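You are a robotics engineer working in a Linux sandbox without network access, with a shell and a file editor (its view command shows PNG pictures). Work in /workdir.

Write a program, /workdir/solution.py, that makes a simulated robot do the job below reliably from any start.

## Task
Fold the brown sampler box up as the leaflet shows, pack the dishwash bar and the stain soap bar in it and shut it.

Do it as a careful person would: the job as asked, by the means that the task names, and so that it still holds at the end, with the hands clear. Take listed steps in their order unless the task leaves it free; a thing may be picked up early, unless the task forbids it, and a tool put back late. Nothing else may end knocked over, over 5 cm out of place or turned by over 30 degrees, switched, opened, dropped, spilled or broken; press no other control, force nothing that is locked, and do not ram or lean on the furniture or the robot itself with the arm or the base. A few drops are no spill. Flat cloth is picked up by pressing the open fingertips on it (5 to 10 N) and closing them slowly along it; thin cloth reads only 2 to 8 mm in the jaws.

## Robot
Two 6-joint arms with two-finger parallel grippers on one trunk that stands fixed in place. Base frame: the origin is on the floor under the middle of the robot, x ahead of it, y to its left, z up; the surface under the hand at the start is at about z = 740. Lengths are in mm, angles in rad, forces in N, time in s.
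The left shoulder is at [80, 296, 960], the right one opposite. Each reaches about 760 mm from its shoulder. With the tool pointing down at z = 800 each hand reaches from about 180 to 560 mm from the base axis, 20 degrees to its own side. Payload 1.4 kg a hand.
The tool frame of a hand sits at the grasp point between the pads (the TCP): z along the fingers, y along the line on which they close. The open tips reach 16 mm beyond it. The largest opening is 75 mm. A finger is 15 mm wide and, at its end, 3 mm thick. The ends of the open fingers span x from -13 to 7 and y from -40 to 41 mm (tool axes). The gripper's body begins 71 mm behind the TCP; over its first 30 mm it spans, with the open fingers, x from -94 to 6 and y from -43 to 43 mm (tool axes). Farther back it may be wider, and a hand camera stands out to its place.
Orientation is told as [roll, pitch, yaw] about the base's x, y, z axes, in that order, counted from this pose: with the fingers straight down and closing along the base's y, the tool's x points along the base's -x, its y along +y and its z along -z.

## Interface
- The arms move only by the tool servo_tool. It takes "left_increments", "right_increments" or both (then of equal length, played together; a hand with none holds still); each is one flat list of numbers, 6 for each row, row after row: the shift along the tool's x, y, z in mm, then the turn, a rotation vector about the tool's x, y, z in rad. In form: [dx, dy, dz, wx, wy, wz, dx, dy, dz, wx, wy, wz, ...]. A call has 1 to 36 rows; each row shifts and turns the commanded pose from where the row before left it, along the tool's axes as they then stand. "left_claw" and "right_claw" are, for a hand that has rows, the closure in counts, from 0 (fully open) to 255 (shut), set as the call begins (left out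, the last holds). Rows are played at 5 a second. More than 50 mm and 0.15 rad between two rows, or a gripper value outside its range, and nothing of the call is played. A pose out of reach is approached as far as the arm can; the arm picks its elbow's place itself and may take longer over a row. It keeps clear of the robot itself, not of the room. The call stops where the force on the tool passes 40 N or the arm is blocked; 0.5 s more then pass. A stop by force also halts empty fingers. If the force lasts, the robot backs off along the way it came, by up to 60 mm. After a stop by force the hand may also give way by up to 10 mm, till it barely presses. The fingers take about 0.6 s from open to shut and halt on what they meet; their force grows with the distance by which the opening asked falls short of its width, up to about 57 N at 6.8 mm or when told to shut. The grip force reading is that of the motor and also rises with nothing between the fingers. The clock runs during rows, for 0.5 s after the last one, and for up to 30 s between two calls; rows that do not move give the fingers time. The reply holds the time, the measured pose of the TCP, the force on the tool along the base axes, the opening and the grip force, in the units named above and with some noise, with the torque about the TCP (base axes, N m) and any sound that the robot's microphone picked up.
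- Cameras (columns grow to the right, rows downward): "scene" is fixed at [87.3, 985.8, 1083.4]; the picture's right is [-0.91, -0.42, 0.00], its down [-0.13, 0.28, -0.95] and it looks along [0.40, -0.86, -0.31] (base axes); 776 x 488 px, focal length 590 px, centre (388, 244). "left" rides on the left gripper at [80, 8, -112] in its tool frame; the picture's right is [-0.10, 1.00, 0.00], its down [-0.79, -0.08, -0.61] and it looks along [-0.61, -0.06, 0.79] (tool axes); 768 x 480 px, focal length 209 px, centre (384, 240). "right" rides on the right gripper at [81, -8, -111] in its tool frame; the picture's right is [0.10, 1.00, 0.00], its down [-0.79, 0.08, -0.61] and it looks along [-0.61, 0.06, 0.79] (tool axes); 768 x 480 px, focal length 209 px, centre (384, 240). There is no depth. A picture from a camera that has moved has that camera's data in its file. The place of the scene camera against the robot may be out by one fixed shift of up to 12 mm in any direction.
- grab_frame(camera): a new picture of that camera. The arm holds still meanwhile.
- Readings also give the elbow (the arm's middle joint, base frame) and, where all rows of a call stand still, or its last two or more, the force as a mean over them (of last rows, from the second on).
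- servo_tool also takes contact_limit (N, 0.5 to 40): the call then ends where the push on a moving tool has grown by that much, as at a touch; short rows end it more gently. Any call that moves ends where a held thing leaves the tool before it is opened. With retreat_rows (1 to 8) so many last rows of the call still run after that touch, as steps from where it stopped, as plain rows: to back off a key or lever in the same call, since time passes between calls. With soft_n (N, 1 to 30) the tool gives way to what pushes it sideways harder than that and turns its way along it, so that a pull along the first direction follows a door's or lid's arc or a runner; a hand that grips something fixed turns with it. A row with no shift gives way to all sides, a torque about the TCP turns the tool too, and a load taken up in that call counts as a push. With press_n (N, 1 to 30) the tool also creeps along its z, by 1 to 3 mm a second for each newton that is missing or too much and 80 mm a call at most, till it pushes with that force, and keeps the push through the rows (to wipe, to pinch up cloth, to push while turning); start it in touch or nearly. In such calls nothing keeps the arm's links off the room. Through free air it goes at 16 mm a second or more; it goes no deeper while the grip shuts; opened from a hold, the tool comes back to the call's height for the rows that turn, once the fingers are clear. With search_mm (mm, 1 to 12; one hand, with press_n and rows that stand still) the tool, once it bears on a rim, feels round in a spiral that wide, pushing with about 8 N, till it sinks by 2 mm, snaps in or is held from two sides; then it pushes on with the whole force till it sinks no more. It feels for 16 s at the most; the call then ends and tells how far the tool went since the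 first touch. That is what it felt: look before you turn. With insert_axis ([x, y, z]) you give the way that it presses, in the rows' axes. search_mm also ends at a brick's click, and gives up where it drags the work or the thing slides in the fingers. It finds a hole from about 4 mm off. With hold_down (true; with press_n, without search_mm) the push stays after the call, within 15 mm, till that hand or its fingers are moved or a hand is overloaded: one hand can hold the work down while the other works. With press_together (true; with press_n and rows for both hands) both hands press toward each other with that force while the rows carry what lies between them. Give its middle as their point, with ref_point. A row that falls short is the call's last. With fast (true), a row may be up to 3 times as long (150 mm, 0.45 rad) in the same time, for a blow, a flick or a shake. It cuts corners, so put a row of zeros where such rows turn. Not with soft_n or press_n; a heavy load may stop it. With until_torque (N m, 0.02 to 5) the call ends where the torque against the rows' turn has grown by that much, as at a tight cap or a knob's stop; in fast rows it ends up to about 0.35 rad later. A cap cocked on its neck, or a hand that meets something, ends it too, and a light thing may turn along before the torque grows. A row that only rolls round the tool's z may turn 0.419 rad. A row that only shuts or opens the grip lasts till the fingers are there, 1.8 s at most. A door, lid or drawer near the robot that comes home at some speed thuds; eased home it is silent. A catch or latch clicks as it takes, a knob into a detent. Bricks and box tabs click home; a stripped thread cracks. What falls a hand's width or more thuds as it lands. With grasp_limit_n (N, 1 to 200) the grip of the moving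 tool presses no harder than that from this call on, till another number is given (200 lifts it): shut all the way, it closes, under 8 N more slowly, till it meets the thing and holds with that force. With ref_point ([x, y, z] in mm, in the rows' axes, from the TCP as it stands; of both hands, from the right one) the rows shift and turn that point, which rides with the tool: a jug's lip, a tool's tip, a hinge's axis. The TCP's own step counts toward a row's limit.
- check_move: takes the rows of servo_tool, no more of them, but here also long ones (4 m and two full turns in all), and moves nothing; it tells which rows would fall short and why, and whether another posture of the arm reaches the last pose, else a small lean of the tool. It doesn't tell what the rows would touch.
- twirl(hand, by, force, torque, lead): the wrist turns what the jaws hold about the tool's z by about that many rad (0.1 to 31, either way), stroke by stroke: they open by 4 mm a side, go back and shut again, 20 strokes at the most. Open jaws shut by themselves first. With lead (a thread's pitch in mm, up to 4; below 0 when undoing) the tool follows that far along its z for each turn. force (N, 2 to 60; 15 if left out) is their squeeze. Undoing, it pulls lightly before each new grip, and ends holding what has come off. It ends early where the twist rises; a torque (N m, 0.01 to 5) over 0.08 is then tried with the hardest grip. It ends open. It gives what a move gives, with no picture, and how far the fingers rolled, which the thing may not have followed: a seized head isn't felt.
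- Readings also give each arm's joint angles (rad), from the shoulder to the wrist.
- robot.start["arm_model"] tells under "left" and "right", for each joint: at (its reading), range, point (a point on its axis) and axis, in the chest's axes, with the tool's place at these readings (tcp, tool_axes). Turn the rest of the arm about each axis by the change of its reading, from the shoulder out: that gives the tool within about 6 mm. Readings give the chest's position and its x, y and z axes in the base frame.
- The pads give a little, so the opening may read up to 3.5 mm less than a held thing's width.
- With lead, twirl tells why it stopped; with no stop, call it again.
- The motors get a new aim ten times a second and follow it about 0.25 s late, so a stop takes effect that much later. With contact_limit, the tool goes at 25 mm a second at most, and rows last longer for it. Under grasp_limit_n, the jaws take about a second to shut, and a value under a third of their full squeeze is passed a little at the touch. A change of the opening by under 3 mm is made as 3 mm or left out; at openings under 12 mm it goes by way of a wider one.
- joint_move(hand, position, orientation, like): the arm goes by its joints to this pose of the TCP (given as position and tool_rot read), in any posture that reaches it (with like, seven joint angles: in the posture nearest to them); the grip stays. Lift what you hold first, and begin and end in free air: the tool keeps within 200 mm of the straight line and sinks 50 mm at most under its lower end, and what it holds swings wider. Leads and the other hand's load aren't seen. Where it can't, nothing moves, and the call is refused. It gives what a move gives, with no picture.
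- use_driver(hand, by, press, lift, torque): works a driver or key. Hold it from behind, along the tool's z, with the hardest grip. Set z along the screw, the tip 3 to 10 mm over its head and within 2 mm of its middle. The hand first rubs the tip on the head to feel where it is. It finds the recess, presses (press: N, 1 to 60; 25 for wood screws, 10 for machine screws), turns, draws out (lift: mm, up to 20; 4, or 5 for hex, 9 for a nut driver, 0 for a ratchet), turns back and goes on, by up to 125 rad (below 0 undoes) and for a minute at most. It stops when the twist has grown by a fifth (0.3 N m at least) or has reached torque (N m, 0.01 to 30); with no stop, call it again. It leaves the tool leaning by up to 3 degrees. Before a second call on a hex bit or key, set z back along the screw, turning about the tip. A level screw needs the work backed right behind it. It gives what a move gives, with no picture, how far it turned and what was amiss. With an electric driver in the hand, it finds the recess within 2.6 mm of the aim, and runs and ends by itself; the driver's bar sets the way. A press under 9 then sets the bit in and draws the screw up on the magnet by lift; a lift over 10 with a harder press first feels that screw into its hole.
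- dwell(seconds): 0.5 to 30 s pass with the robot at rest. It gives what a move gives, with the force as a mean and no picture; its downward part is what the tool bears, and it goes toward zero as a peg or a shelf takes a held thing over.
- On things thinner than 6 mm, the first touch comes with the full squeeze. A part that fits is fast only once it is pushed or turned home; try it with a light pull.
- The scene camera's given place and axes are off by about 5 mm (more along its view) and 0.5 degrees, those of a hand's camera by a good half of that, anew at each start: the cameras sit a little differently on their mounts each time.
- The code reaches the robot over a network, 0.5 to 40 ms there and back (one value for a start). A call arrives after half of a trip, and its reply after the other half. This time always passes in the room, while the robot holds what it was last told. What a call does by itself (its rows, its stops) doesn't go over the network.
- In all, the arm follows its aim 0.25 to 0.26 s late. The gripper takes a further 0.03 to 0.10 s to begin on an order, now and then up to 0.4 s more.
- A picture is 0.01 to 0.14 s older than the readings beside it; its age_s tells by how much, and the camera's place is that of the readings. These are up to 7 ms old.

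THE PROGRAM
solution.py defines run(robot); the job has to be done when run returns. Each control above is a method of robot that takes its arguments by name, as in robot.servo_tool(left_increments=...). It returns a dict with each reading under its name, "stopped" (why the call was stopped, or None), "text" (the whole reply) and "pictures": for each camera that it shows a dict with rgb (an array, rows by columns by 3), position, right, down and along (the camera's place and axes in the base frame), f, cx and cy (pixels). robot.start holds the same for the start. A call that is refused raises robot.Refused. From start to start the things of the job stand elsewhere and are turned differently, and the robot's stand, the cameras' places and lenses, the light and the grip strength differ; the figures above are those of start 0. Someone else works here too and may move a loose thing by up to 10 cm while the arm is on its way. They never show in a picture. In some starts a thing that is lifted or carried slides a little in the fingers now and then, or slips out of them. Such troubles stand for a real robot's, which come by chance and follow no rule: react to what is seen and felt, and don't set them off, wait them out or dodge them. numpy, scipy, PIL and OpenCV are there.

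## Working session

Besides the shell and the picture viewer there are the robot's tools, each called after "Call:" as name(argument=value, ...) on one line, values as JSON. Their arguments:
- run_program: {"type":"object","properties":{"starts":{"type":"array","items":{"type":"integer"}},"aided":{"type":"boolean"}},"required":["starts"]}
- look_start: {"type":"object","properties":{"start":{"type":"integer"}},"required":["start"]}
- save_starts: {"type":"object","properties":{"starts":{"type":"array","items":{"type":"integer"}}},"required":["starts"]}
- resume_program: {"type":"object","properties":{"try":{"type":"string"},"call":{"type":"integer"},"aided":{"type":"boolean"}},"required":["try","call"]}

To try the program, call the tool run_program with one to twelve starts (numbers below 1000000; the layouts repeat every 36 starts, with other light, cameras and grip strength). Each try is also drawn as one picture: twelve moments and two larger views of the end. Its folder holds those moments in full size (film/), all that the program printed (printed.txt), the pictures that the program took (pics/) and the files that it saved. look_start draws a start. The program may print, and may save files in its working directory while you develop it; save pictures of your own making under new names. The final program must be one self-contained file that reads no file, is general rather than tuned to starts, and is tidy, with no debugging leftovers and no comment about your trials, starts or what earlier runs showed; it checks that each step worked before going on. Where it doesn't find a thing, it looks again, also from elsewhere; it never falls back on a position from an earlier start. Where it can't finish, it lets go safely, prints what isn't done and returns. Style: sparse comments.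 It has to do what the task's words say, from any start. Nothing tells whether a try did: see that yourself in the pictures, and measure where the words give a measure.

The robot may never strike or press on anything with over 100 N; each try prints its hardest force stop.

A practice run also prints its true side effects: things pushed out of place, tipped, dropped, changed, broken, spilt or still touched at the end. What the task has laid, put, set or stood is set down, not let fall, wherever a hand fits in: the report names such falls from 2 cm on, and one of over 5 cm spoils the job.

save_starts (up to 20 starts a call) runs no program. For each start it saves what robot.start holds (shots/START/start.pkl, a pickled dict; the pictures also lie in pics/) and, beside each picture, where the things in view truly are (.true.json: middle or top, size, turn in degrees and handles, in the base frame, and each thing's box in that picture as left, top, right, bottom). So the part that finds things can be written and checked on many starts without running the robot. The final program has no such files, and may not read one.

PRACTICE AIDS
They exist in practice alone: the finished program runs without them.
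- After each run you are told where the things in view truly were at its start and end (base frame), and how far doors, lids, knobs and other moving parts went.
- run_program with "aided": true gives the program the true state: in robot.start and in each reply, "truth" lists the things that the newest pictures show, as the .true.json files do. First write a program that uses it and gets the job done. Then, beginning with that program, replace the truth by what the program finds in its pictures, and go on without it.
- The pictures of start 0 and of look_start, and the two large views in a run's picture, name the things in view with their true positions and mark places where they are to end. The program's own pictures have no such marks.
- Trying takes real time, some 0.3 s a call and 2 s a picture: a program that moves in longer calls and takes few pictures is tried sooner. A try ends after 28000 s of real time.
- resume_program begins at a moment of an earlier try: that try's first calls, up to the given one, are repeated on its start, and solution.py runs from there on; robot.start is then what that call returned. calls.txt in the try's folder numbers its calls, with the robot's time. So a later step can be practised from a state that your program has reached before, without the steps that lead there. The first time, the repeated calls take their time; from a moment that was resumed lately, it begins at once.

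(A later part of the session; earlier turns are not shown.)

```bash
cd /workdir && cat src/3_vision.py
```

```text
# ---------------------------------------------------------------- seeing

CELL = 4.0
GRID = np.stack(np.meshgrid(np.arange(0, 900, CELL), np.arange(-600, 860, CELL), [TABLE],
                            indexing='ij'), -1)[:, :, 0]
CAMERA_SPREAD = np.repeat([1.0, .004], 3)
TABLE_TINT = -.04, .01


def sample(image, xy):
    xy = xy.astype('f4')
    return cv2.remap(image, xy[..., 0], xy[..., 1], cv2.INTER_LINEAR)


def ramp(x, zero, one):
    return np.clip((x - zero) / (one - zero), 0, 1).astype('f4')


class View:
    """A hand camera's picture, sorted by colour into card, table and the rest."""

    def __init__(self, arm, picture):
        self.arm, self.q = arm, arm.q
        self.f, self.centre = picture['f'], np.array([picture['cx'], picture['cy']]) - .5
        axes = np.array([picture[k] for k in ('right', 'down', 'along')]).T
        self.mount = inv(arm.chain(self.q)[0]) @ pose(picture['position'], spin(rotvec(axes)))
        self.camera = self.expected()
        raw = picture['rgb'].astype('f4')
        self.rgb = rgb = cv2.GaussianBlur(raw, (0, 0), 1)
        self.light = rgb.sum(2) + 40
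        self.redness = cv2.GaussianBlur(raw[..., 0] - raw[..., 1], (0, 0), .6)
        chroma = -np.diff(rgb, axis=2) / self.light[..., None]
        near = GRID[80:140, 50:310]
        tints, lights = self.lookup(chroma, near), self.lookup(self.light, near)
        bright = lights > .6 * np.percentile(lights, 80)
        tints, self.table_light = tints[bright], np.median(lights[bright])
        tints = np.vstack([tints[tints[:, 0] < 0], [TABLE_TINT] * 20])
        self.chroma = chroma - np.median(tints[tints[:, 0] <= np.percentile(tints[:, 0], 70)], 0)
        red, yellow, light = *self.chroma.transpose(2, 0, 1), self.light / self.table_light
        self.card = ramp(red, .05, .068) * ramp(abs(yellow - .065), .08, .06) * (light > .25)
        self.table = ramp(abs(red), .032, .018) * ramp(abs(yellow), .04, .025) * (light > .45)
        other = (1 - self.card - self.table) * (light > .6)
        self.vote = self.card - self.table - .3 * other
        grey = raw.sum(2) + 40
        closed = cv2.morphologyEx(grey, cv2.MORPH_CLOSE, np.ones((5, 5)))
        dark = (1 - grey / closed) * cv2.dilate(self.card, np.ones((5, 5)))
        self.cuts = cv2.GaussianBlur(dark, (0, 0), .9)

    def expected(self):
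        return self.arm.place(self.q) @ self.mount @ nudge(np.eye(4), self.arm.errors[6:12])

    def pixels(self, points):
        P = apply(inv(self.camera), points)
        xy = P[..., :2] / np.maximum(P[..., 2:], 1e-3) * self.f + self.centre
        return np.clip(xy, -9999, 9999)

    def lookup(self, image, points):
        return sample(image, self.pixels(points))

    def cover(self, polygons):
        """Mask of the pixels that the convex polygons cover."""
        mask, to_camera = np.zeros(self.vote.shape, 'u1'), inv(self.camera)
        for poly in polygons:
            P = apply(to_camera, poly)
            if P[:, 2].min() < 20:
                kept = []
                for a, b in zip(P, np.roll(P, -1, 0)):
                    kept += [a] * int(a[2] >= 20)
                    if (a[2] < 20) != (b[2] < 20):
                        kept.append(a + (b - a) * (20 - a[2]) / (b[2] - a[2]))
                P = np.array(kept)
            if len(P):
                xy = P[:, :2] / P[:, 2:] * self.f + self.centre
                cv2.fillConvexPoly(mask, np.round(xy * 8).astype('i4'), 1, shift=3)
        return mask

    def silhouette(self, F):
        return self.cover([apply(T, poly) for T, poly in zip(F, OUTLINE)])

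    def edges(self, F):
        """The edge points in sight: index, place, direction, and how squarely the cut is seen."""
        R, eye = F[EDGE_PANEL, :3, :3], self.camera[:3, 3]
        P = (R @ EDGE_POINT[..., None])[..., 0] + F[EDGE_PANEL, :3, 3]
        normal = (R @ EDGE_NORMAL[..., None])[..., 0]
        xy, reach = self.pixels(P), np.linalg.norm(P - eye, axis=1)
        k = np.flatnonzero((abs(xy - self.centre) < self.centre - 3).all(1))
        k = k[first_hit(F, eye, P[k]) > 1 - 3 / reach[k]]
        along = np.cross(R[k, :, 2], normal[k])
        across = unit(np.cross(along, P[k] - eye))
        facing = abs((across * R[k, :, 2]).sum(1)) * (((eye - P[k]) * normal[k]).sum(1) > 0)
        return k, P[k], along, across, facing * EDGE_CUT[k]

    def score(self, F):
        _, P, along, _, facing = self.edges(F)
        total = cv2.sumElems(self.vote * self.silhouette(F))[0]
        P, along = P[facing > .35], along[facing > .35]
        if len(P):
            xy = self.pixels(P[:, None] + along[:, None] * np.linspace(-3, 3, 5)[:, None])
            length = np.linalg.norm(xy[:, -1] - xy[:, 0], axis=1)
            total += 40 * length @ (np.minimum(sample(self.cuts, xy).mean(1), .2) - .04)
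        return total

    def match(self, F, radius):
        """Pair outline and cut edges with the picture: index, place, pixel normal, miss, weight."""
        k, P, along, across, facing = self.edges(F)
        eye = self.camera[:3, 3]
        free = [np.isinf(first_hit(F, eye, P + across * d)) for d in (3.5, -3.5)]
        is_cut, is_rim = facing > .5, free[0] != free[1]
        across = across * np.where(free[1], -1, 1)[:, None]
        normal = F[EDGE_PANEL[k], :3, 2]
        P = P + normal * (HALF * np.sign((normal * across).sum(1)) * ~is_cut)[:, None]
        keep = is_cut | is_rim
        k, P, along, across, is_cut = k[keep], P[keep], along[keep], across[keep], is_cut[keep]
        if not len(k):
            return k, P, np.zeros((0, 2)), np.zeros(0), np.zeros(0)
        xy = self.pixels(P)
        t = self.pixels(P + along) - xy
        n = unit(t[:, ::-1] * [1, -1])
        n *= np.sign(((self.pixels(P + across) - xy) * n).sum(1))[:, None]
        steps = np.arange(-radius - 3, radius + 3.1, .5)
        line = xy[:, None] + steps[:, None] * n[:, None]

        def profile(image):
            return sum(sample(image, line + d * t[:, None]) for d in (-3, -1.5, 0, 1.5, 3)) / 5

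        red, cuts = profile(self.redness), profile(self.cuts)[:, 6:-6]
        both = profile(self.card)[:, :-12] * profile(self.table)[:, 12:]
        rim = (red[:, 4:-8] - red[:, 8:-4]) / (.09 * self.table_light) * (both > .3)
        strength, steps = np.where(is_cut[:, None], cuts * 4, rim), steps[6:-6]
        best = np.argmax(strength * np.exp(-.5 * (steps / radius) ** 2), 1).clip(1, len(steps) - 2)
        a, b, c = (strength[np.arange(len(k)), best + d] for d in (-1, 0, 1))
        miss = steps[best] + .25 * np.clip((a - c) / np.minimum(a - 2 * b + c, -1e-6), -2, 2)
        return k, P, n, miss, (b > .22) * np.minimum(1, np.linalg.norm(t, axis=1) * 2)

    def slopes(self, P, n):
        """Change of the pixel along n for each mm that the point moves."""
        Q = apply(inv(self.camera), P)
        g = np.c_[n, -(n * Q[:, :2]).sum(1) / Q[:, 2]] * self.f / Q[:, 2:]
        return g @ self.camera[:3, :3].T


def refine(views, state, prior, spread, radii, slack=CAMERA_SPREAD):
    """Fit the state and the cameras to the edges. Gives the state and the fit's information."""
    m = len(state)
    weights = np.r_[spread, np.tile(slack, len(views))] ** -2.0
    for radius in radii:
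        F, rows, misses, trust = panels(state), [], [], []
        axes = (F[:, :3, :3] @ AXIS[..., None])[..., 0]
        pivots = (F[:, :3, :3] @ PIVOT[..., None])[..., 0] + F[:, :3, 3]
        axes[0] = Z
        for i, view in enumerate(views):
            k, P, n, miss, weight = view.match(F, radius)
            g, J = view.slopes(P, n), np.zeros((len(k), len(weights)))
            turning = np.cross(P, g) @ axes.T + g @ np.cross(pivots, axes).T
            J[:, :m] = np.c_[g[:, :2], np.radians(turning * CARRIES[EDGE_PANEL[k]])]
            J[:, m + 6 * i:m + 6 * i + 6] = -np.c_[g, np.cross(P - view.camera[:3, 3], g)]
            rows.append(J)
            misses.append(miss)
            trust.append(weight)
            view.inliers = weight @ (abs(miss) < 1)
        J, miss, trust = np.vstack(rows), np.concatenate(misses), np.concatenate(trust)
        drift = np.concatenate([state - prior] + [gap(v.camera, v.expected()) for v in views])
        step, scale = np.zeros(len(weights)), radius / 3
        for _ in range(4):
            w = trust / (1 + ((miss - J @ step) / scale) ** 2) / scale ** 2
            information = J.T @ (J * w[:, None]) + np.diag(weights)
            step = np.linalg.solve(information, J.T @ (w * miss) - weights * drift)
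        state = state + step[:m]
        for view, twist in zip(views, step[m:].reshape(-1, 6)):
            view.camera = nudge(view.camera, twist)
    return state, information


def slide(views, maps, shape, centre, yaws, reach):
    """Slide and turn a shape over the table till it covers the most of what the maps show."""
    half, best = 105, (-np.inf, None)
    far = np.linalg.norm(GRID[..., :2] - centre, axis=2) > reach
    for yaw in yaws:
        polygons, total = shape(np.r_[centre, yaw]), 0
        for view, seen in zip(views, maps):
            eye, stamp = view.camera[:3, 3], np.zeros((2 * half + 1,) * 2, 'u1')
            for P in polygons:
                P = eye + (P - eye) * (TABLE - eye[2]) / np.minimum(P[:, 2:] - eye[2], -10)
                cells = np.round(((P[:, 1::-1] - centre[::-1]) / CELL + half) * 8).astype('i4')
                cv2.fillConvexPoly(stamp, cv2.convexHull(cells), 1, shift=3)
            total += cv2.filter2D(seen, -1, stamp.astype('f4'), borderType=cv2.BORDER_CONSTANT)
        total[far] = -np.inf
        cell = np.unravel_index(np.argmax(total), total.shape)
        if total[cell] > best[0]:
            best = total[cell], np.r_[GRID[cell][:2], wrap(yaw)]
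    return best[1]


def locate(views, state, turns, reach):
    def shape(place):
        return [apply(T, poly) for T, poly in zip(panels(np.r_[place, state[3:]]), OUTLINE)]

    maps = [view.lookup(view.vote, GRID) for view in views]
    return np.r_[slide(views, maps, shape, state[:2], state[2] + turns, reach), state[3:]]


def scan(views, state, prior, spread):
    """Try each doubtful hinge through its range."""
    state = state.copy()
    for k in 3 + np.flatnonzero(spread[3:] > 4):
        angles = np.arange(max(-25, prior[k] - 2.5 * spread[k]), min(150, prior[k] + 2.5 * spread[k]), 3)
        scores = []
        for state[k] in angles:
            F = panels(state)
            scores.append(sum(view.score(F) for view in views))
        state[k] = angles[np.argmax(scores - 30 * ((angles - prior[k]) / spread[k]) ** 2)]
    return state


def agreement(view, state):
    """Overlap between the card that is seen near the box and the card that should be seen."""
    mask = view.silhouette(panels(state))
    around = cv2.dilate(mask, np.ones((31, 31)))
    hit = (view.card * mask).sum()
    return hit / ((view.card * around).sum() + (view.table * mask).sum() + 500)


def calibrate(arms, sightings, places):
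    """Fit the arms' errors to where their cameras were found to be against the flat blank.
    Gives the worst misfit that is left."""
    weights = np.r_[ERROR_SPREAD, ERROR_SPREAD, np.tile([99, 99, 99], len(places))] ** -2.0
    for _ in range(6):
        H, misfits = np.diag(weights), []
        b = -weights * np.concatenate([arm.errors for arm in arms] + [np.zeros(3)] * len(places))
        for view, epoch, local, information in sightings:
            arm, C = view.arm, view.expected()
            T, joints = arm.chain(view.q + arm.errors[:6])
            joints[:3] += np.cross(joints[3:].T, (inv(arm.shoulder()) @ C - T)[:3, 3]).T
            shoulder = np.eye(6)
            shoulder[:3, 3:] = np.cross(np.eye(3), C[:3, 3] - arm.points[0]).T
            J, i, j = np.zeros((6, len(weights))), 18 * arms.index(arm), 36 + 3 * epoch
            J[:, i:i + 18] = np.c_[joints, np.kron(np.eye(2), C[:3, :3]), shoulder]
            B = frame(*places[epoch])
            J[:2, j:j + 2] = -np.eye(2)
            J[:, j + 2] = -np.radians(np.r_[np.cross(Z, (C - B)[:3, 3]), Z])
            miss = gap(B @ local, C)
            misfits.append(miss @ information @ miss)
            W = information / np.sqrt(1 + misfits[-1] / 12)
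            H += J.T @ W @ J
            b += J.T @ W @ miss
        step = np.linalg.solve(H, b)
        for i, arm in enumerate(arms):
            arm.errors = arm.errors + step[18 * i:18 * i + 18]
        places += step[36:].reshape(-1, 3)
    for arm in arms:
        arm.here()
    return max(misfits)


def sight_flat(view, state):
    """Where the camera stands against the flat blank, and how well that is known."""
    fixed, loose = np.full(len(state), 1e-3), np.repeat([25, .1], 3)
    _, information = refine([view], state, state, fixed, (20, 14, 10, 7, 5, 3, 2.5, 2.5), loose)
    doubt = np.linalg.inv(information[-6:, -6:]) + np.diag(np.repeat([.6, .003], 3) ** 2)
    return inv(frame(*state[:3])) @ view.camera, np.linalg.inv(doubt)


BAR = np.array([(x, y, z) for x in (-44, 44) for y in (-26, 26) for z in (0, 18)], float)
BAR_HUES = {'dishwash bar': 127, 'stain soap bar': -100}
BARS = list(BAR_HUES)


def find_bar(views, name, allowed):
    """Place (x, y, yaw) of the green or the blue bar within the allowed cells, or None."""
    colour, maps = 0, []
    for view in views:
        red, yellow = view.chroma.transpose(2, 0, 1)
        hue, strength = np.degrees(np.arctan2(yellow, red)), np.hypot(red, yellow)
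        mask = (abs(wrap(hue - BAR_HUES[name])) < 28) & (strength > .05)
        mask = (mask & (view.light > .25 * view.table_light)).astype('f4')
        colour += view.lookup(mask, GRID + 12 * Z) * allowed
        odd = (1 - view.card) * ramp(np.linalg.norm(view.chroma, axis=2), .02, .04)
        light = view.lookup(view.light, GRID)
        usual = cv2.medianBlur(np.clip(light / 4, 0, 255).astype('u1'), 41) * 4.0
        odd = view.lookup(np.maximum(mask, odd * (view.light > .45 * view.table_light)), GRID)
        maps.append((2 * np.maximum(odd, ramp(light - usual * 1.15, 0, 40)) - 1) * (light > 0))
    amount = cv2.boxFilter(colour / len(views), -1, (21, 21), normalize=False)
    if amount.max() < 20:
        return None
    centre = GRID[amount > .9 * amount.max()].mean(0)[:2]
    for yaws, reach in ((np.arange(0, 180, 10), 45), (np.arange(-8, 9, 2), 9)):
        place = slide(views, maps, lambda p: [apply(frame(*p), BAR)], centre[:2],
                      yaws + centre[2:].sum(), reach)
        centre = place
    return place
```

```bash
cd /workdir && cat src/4_job.py
```

```text
# ---------------------------------------------------------------- the job

# fingertip x, y and height, roll, and tilts about x and y
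FIRST_VIEWS = [(330, 320, 210, 0, 0, 0), (370, 240, 170, 45, -15, -15), (340, 80, 190, 0, 0, 0),
               (380, 160, 150, -45, 15, -20)]
LEFT_VIEWS = [(370, 240, 90, -90, 35, -35), (370, 240, 90, -90, -35, -35), (450, 330, 90, -90, -35, 0),
              (290, 60, 90, 0, 0, 25), (370, 240, 90, 45, -35, 25), (370, 60, 90, 45, 35, -35),
              (370, 240, 90, 90, 35, -35)]
RIGHT_VIEWS = [(330, -20, 170, 0, 0, 0), (290, -200, 90, -45, 35, 25), (370, 40, 170, -90, 35, 25),
               (370, 40, 90, 0, 35, -35), (370, -110, 90, 45, 35, -35), (450, 40, 170, 90, 0, -35),
               (290, -20, 90, 90, 35, 25)]
MIDDLE = np.array([0, 68, 0])
EAR_TIPS = [(u, v, 0) for u in (-88, 88) for v in (-138, 138)]
STEADY = np.r_[30, 30, 10, np.full(14, 3.0)]


def view_pose(x, y, z, roll=0, about_x=0, about_y=0):
    return at([x, y, TABLE + z], rot(U, about_x) @ rot(V, about_y) @ rot(Z, roll) @ down())


def eye_pose(u, v, z, camera_side=-U, tilt=0):
    return at([u, v, z], rot(U, tilt) @ down(camera_side))


class Flap:
    """A panel that is taken by its free edge, at this point of its hinge."""

    def __init__(self, name, hinge, length, camera_side, span=69, roll=48):
        self.name, self.hinge, self.length = name, np.array([*hinge, 0.0]), length
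        self.span, self.roll = span, roll
        self.out = PANELS[name][2]
        self.axis, self.upright = np.cross(self.out, Z), down(camera_side)
        self.outer = np.sign(self.upright[:, 1] @ self.out)

    def tool(self, B, x, z, roll=0, width=0):
        """A fingertip x outside the hinge and z over the table: the outer, or with a negative
        width the inner one."""
        point = tip(self.outer, width)
        return B @ at(self.hinge + self.out * x + Z * z, rot(self.axis, roll) @ self.upright, point)

    def held(self, B, radius, angle):
        return self.tool(B, radius * cos(angle), HALF + radius * sin(angle), angle - 90)


SIDES = {-1: Flap('left side', (-86.5, 10), 58.5, V), 1: Flap('right side', (86.5, 10), 58.5, V)}
WINGS = {-1: Flap('left wing', (-82, 232), 51.3, V), 1: Flap('right wing', (82, 232), 51.3, V)}
INNER = Flap('inner wall', (-35, -146.4), 58.5, -U, span=60, roll=36)
LID_FLAP = Flap('lid flap', (-38, 292.6), 50, -U)


class Bench:
    """What is known of the box and the table, and the means to look and to shift things."""

    def __init__(self, robot):
        self.rig = Rig(robot)
        self.left, self.right = self.rig.left, self.rig.right
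        self.state = np.r_[430, 150, np.zeros(15)]
        self.prior, self.spread = self.state.copy(), STEADY.copy()
        self.sightings, self.places = [], np.zeros((0, 3))
        self.first_views, self.edge, self.room = [], 0, None
        self.misses, self.packed = Counter(), {}

    @property
    def B(self):
        return frame(*self.state[:3])

    def angle(self, name):
        return self.state[2 + NAMES.index(name)]

    def believe(self, state):
        self.state, self.prior[:3] = state, state[:3]
        top = max(apply(T, poly)[:, 2].max() for T, poly in zip(panels(state), OUTLINE))
        self.rig.clear = max(110, top - TABLE + 40)

    def expect(self, angles=(), B=None):
        """The box was touched: set what is likely now, as {hinge: (angle, spread)}."""
        state = self.state.copy()
        if B is not None:
            state[:3] = *B[:2, 3], np.degrees(np.arctan2(B[1, 0], B[0, 0]))
        for name, (angle, spread) in dict(angles).items():
            k = 2 + NAMES.index(name)
            state[k], self.prior[k], self.spread[k] = angle, angle, spread
        self.believe(state)

    def snap(self, arm, T):
        for _ in range(12):
            if not arm.reaches(T):
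                T = shift(T, 15 * unit((arm.points[0] - T[:3, 3]) * [1, 1, 0]))
        arm.travel(T, 75, settle=0)
        return View(arm, self.rig.picture(arm))

    def fit(self, views, reach):
        turns = np.arange(-reach, reach + 1, 20) / 6
        state = locate(views, self.prior, turns, reach)
        prior = np.r_[state[:3], self.prior[3:]]
        for radii in ((8, 6, 4), (5, 3, 2.5, 2.5)):
            state = scan(views, state, prior, self.spread)
            state, _ = refine(views, state, prior, self.spread, radii)
        return state, min(agreement(view, state) for view in views)

    def look(self, arm, *poses):
        """Update the box from pictures at poses given in its frame."""
        views = [self.snap(arm, self.B @ T) for T in poses]
        state, quality = self.fit(views, 60)
        for attempt in range(2):
            if quality > .85:
                break
            self.spread[3:] = np.maximum(self.spread[3:], 12 * attempt)
            views = [self.snap(arm, T) for T in self.overview(arm, attempt)]
            state, quality = self.fit(views, 240)
        if quality < .75:
            raise Failed('the box could not be made out')
        self.prior, self.spread = np.where(self.spread > 4, state, self.prior), STEADY.copy()
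        self.believe(state)
        return views

    def overview(self, arm, attempt=0):
        x, z = np.clip(self.state[0] - 20, 300, 380), self.rig.clear + 50
        if arm is self.left:
            y = np.clip(self.state[1], 0, 200)
            return [view_pose(x, y + 230, z), view_pose(x, y + 100, z, 0, 0, -15 * attempt)]
        y = np.clip(self.state[1], -50, 70)
        return [view_pose(x, y - 200, z), view_pose(x, y - 100, z, 0, 0, -15 * attempt)]

    def look_over(self, arm):
        self.look(arm, *[inv(self.B) @ T for T in self.overview(arm)])

    def park(self, arm):
        arm.travel(view_pose(300, 360 if arm is self.left else -260, self.rig.clear + 30), settle=0)

    def study(self, arm, poses):
        """Pictures of the flat blank from many sides show how the arm's readings are off."""
        views = []
        for numbers in poses:
            views.append(self.snap(arm, view_pose(*numbers)))
            view, best = views[-1], (70, None)
            known = any(epoch == len(self.places) - 1 for _, epoch, _, _ in self.sightings)
            for turn in (0, 180)[:2 - known]:
                view.camera = view.expected()
                turns = np.arange(-12, 13, 4) if known else np.arange(-90, 90, 6)
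                state = locate([view], self.state, turn + turns, 150 if known else 500)
                found = sight_flat(view, state)
                if view.inliers > best[0]:
                    best = view.inliers, found, state
            if best[1]:
                if not known:
                    self.places[-1] = best[2][:3]
                self.sightings.append((view, len(self.places) - 1, *best[1]))
                misfit = calibrate([self.left, self.right], self.sightings, self.places)
                if misfit > 60 and self.misses['blank'] < 2:
                    self.misses['blank'] += 1
                    calibrate([self.left, self.right], self.sightings[-1:], self.places)
                    raise Failed('the blank has moved')
                self.believe(np.r_[self.places[-1], np.zeros(14)])
        return views

    def chart(self):
        """Find the table's front edge, and how much room there is at each spot."""
        for view in self.first_views:
            view.camera = view.expected()
        table = np.max([view.lookup(view.table, GRID) for view in self.first_views], 0) > .5
        F = panels(np.r_[self.places[0], np.zeros(14)])
        blank = np.isfinite(first_hit(F, Z * 1e7, GRID.reshape(-1, 3))).reshape(table.shape)
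        blank = cv2.dilate(blank.astype('u1'), np.ones((7, 7))) > 0
        span = slice(60, 280)
        share = table[:, span].sum(1) / (~blank[:, span]).sum(1)
        self.edge = GRID[np.argmax(share > .6), 0, 0]
        free = table | blank | (GRID[..., 0] < self.edge + 12)
        free = cv2.morphologyEx(free.astype('u1'), cv2.MORPH_CLOSE, np.ones((4, 4)))
        free[np.linalg.norm(GRID[..., :2], axis=2) < 110] = 0
        self.room = cv2.distanceTransform(free, cv2.DIST_L2, 3) * CELL

    def crowding(self, B):
        """Grows as the blank at this place nears other things, the table's edge or the robot."""
        points = apply(B, EDGE_POINT[EDGE_CUT][::2])
        cells = np.round((points[:, :2] - GRID[0, 0, :2]) / CELL).astype(int)
        room = self.room[tuple(np.clip(cells, 0, np.array(self.room.shape) - 1).T)]
        lacks = [self.edge + 50 - apply(B, MIDDLE)[0], 175 - apply(B, EAR_TIPS)[:, 0].min()]
        return np.mean(np.maximum(0, 28 - room) ** 2) + (np.maximum(0, lacks) ** 2).sum()

    def front(self, x, margin=60):
        """This x, or as much farther as keeps the box safely on the table."""
        return max(x, self.edge + margin)

    def site(self, flap, yaw):
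        """Where the box, turned so, best lies for the left hand to take this side."""
        R = rot(Z, yaw)
        finger, middle = R @ (flap.hinge + flap.out * (flap.length + 7)), R @ MIDDLE
        x = self.front(360, 56 - middle[0]) if finger[0] > 0 else self.front(235, 20) - finger[0]

        def cost(place):
            reach = np.linalg.norm(place[:2] + finger[:2] - self.left.points[0, :2])
            return self.crowding(frame(*place)) + place[1] / 20 + max(0, reach - 485)

        return min((np.array([x, y - middle[1], yaw]) for y in range(200, 340, 20)), key=cost)

    def purchase(self, way):
        """Where the fingertips best press on the box, and how much of the way they can go."""
        spots = [(u, v) for u in (-35, 0, 35) for v in (-25, 25)]
        if abs(self.state[3:]).max() < 12:
            spots += [(u, v) for u in (-35, 0, 35) for v in (-130, -80, 68, 140, 230)]
            spots += [(-100, 0), (100, 0)]
        options = []
        for u, v in spots:
            T = at(apply(self.B, [u, v, 3]), down())
            fine = [self.left.easy(P) and P[0, 3] > self.edge + 20
                    for P in (shift(T, way * k / 10) for k in range(11))]
            options.append(((fine + [False]).index(False) - 1, -np.hypot(u, v - MIDDLE[1]), T))
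        steps, _, T = max(options, key=lambda option: option[:2])
        return T, steps / 10

    def bring(self, flap):
        """Drag the box to its site under the fingertips, which hardly turns it."""
        for _ in range(5):
            way = self.site(flap, self.state[2]) - self.state[:3]
            if -25 < way[0] < 8 and abs(way[1]) < 30:
                return
            T, share = self.purchase(way)
            if share <= 0:
                break
            way = way * share + 6 * unit(way)
            self.left.press(T, 10, 60)
            self.left.move(shift(T, way), push=-10 * Z, step=14)
            self.left.move(self.left.goal, off=self.left.lag(), n=2)
            self.left.rise(60)
            self.expect(B=shift(self.B, way))
            self.look_over(self.left)
        raise Failed('the box could not be brought within reach')

    def route(self, target, grip):
        """Box frames that lead to the target and keep the blank off other things, as far as the
        left hand can follow with this grip; and the share of the way that they cover. A half turn
        is made with the flat lid, not the raised ears, towards the robot."""
        a, b = (np.r_[apply(frame(*p), MIDDLE)[:2], p[2]] for p in (self.state[:3], target))
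        whole, options = np.r_[b[:2] - a[:2], wrap(b[2] - a[2] + 60) - 60], []
        shares = np.linspace(0, 1, int(np.linalg.norm(whole * [1, 1, 4]) / 25) + 3)
        for bulge in [np.r_[x, y, 0] for x in range(-120, 41, 20) for y in (-50, 0, 50, 100)]:
            way = [frame(*(a + whole * k + bulge * sin(180 * k))) @ pose(-MIDDLE) for k in shares]
            n = ([self.left.easy(B @ grip) for B in way[1:]] + [False]).index(False)
            cost = np.mean([self.crowding(B) for B in way]) + np.linalg.norm(bulge) / 40
            cost += abs(whole[2]) * (1 - shares[n]) + 20 * (shares[n] < 1)
            options.append((cost, way[:n + 1], shares[n]))
        return min(options, key=lambda option: option[0])

    def touch(self, arm, point):
        """Press on the card to learn the fingertips' true height."""
        arm.press(at(point + 3 * Z, down()), 12, 40)
        arm.sag += TABLE + 2.5 - apply(arm.true(), tip())[2]
        arm.rise(40)

    def near_side(self):
        return SIDES[-1 if abs(wrap(self.state[2])) < 90 else 1]

    def prepare(self):
        self.park(self.right)
        self.sightings, self.places = [], self.state[None, :3].copy()
        self.first_views = self.study(self.left, FIRST_VIEWS)
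        if len(self.sightings) < 3:
            self.first_views += self.study(self.left, LEFT_VIEWS)
        if len(self.sightings) < 2:
            raise Failed('the blank was not found')
        self.chart()
        self.bring(self.near_side())
        self.places = np.vstack([self.places, self.state[:3]])
        self.study(self.left, LEFT_VIEWS)
        self.touch(self.left, self.B[:3, 3] - 40 * U)
        self.park(self.left)
        self.study(self.right, RIGHT_VIEWS)
        if sum(view.arm is self.right for view, *_ in self.sightings) < 3:
            raise Failed('the right hand could not see the blank')
        self.park(self.right)
        self.study(self.left, FIRST_VIEWS[:1:-1])
        self.chart()

    def seek_bar(self, name):
        """Look for a bar on the table, then again from right above it."""
        allowed = (abs(GRID[..., 0] - self.edge - 230) < 230) & (abs(GRID[..., 1] + 130) < 340)
        for numbers in ((400, -260, 190, 0, 0, -15), (330, -120, 190), (330, -350, 190)):
            place = find_bar([self.snap(self.right, view_pose(*numbers))], name, allowed)
            if place is not None:
                x = min(place[0] + 10, 440)
                T = view_pose(x, min(place[1], -60), 110, 0, 0, -max(0, place[0] - x) / 7)
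                near = np.linalg.norm(GRID[..., :2] - place[:2], axis=2) < 150
                place = find_bar([self.snap(self.right, T)], name, allowed & near)
            if place is not None:
                return place
        raise Failed(f'the {name} was not found')

    def tidy_bars(self, names=BARS, limit=-185):
        """Drag the bars to the right of y = limit and to where they can be gripped. Gives their places."""
        shoulder = self.right.points[0, :2]
        spots = GRID[::3, ::3, :2].reshape(-1, 2)
        spots = spots[(spots[:, 0] > self.front(280)) & (abs(spots[:, 1] + 330) < 70)
                      & (np.linalg.norm(spots - shoulder, axis=1) < 415)]
        for _ in range(6):
            places = [self.seek_bar(name) for name in names]
            others = places[::-1] if len(places) > 1 else [np.zeros(3)]
            for place, other in zip(places, others):
                start = place[:2]
                if (apply(frame(*place), BAR)[:, 1].max() > limit or np.linalg.norm(start - shoulder) > 440
                        or start[0] < 260 or np.linalg.norm(start - other[:2]) < 92):
                    ways = start + (spots - start) * np.linspace(.3, 1, 8)[:, None, None]
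                    crowding = np.maximum(0, 120 - np.linalg.norm(ways - other[:2], axis=2).min(0))
                    self.drag_bar(start, spots[np.argmin(np.linalg.norm(spots - start, axis=1) + 10 * crowding)])
                    break
            else:
                break
        return places

    def drag_bar(self, start, end):
        d = start - self.right.points[0, :2]
        out = np.r_[unit(d), 0]
        R = rot(np.cross(out, Z), np.interp(np.linalg.norm(d), [400, 600], [0, 45])) @ down(-out)
        self.right.press(at([*start, TABLE + 18], R), 8, 20)
        self.right.move(at([*end, TABLE + 18], R), push=-8 * Z, step=14)
        self.right.move(self.right.goal, off=self.right.lag(), n=2)
        self.right.rise(50)
```

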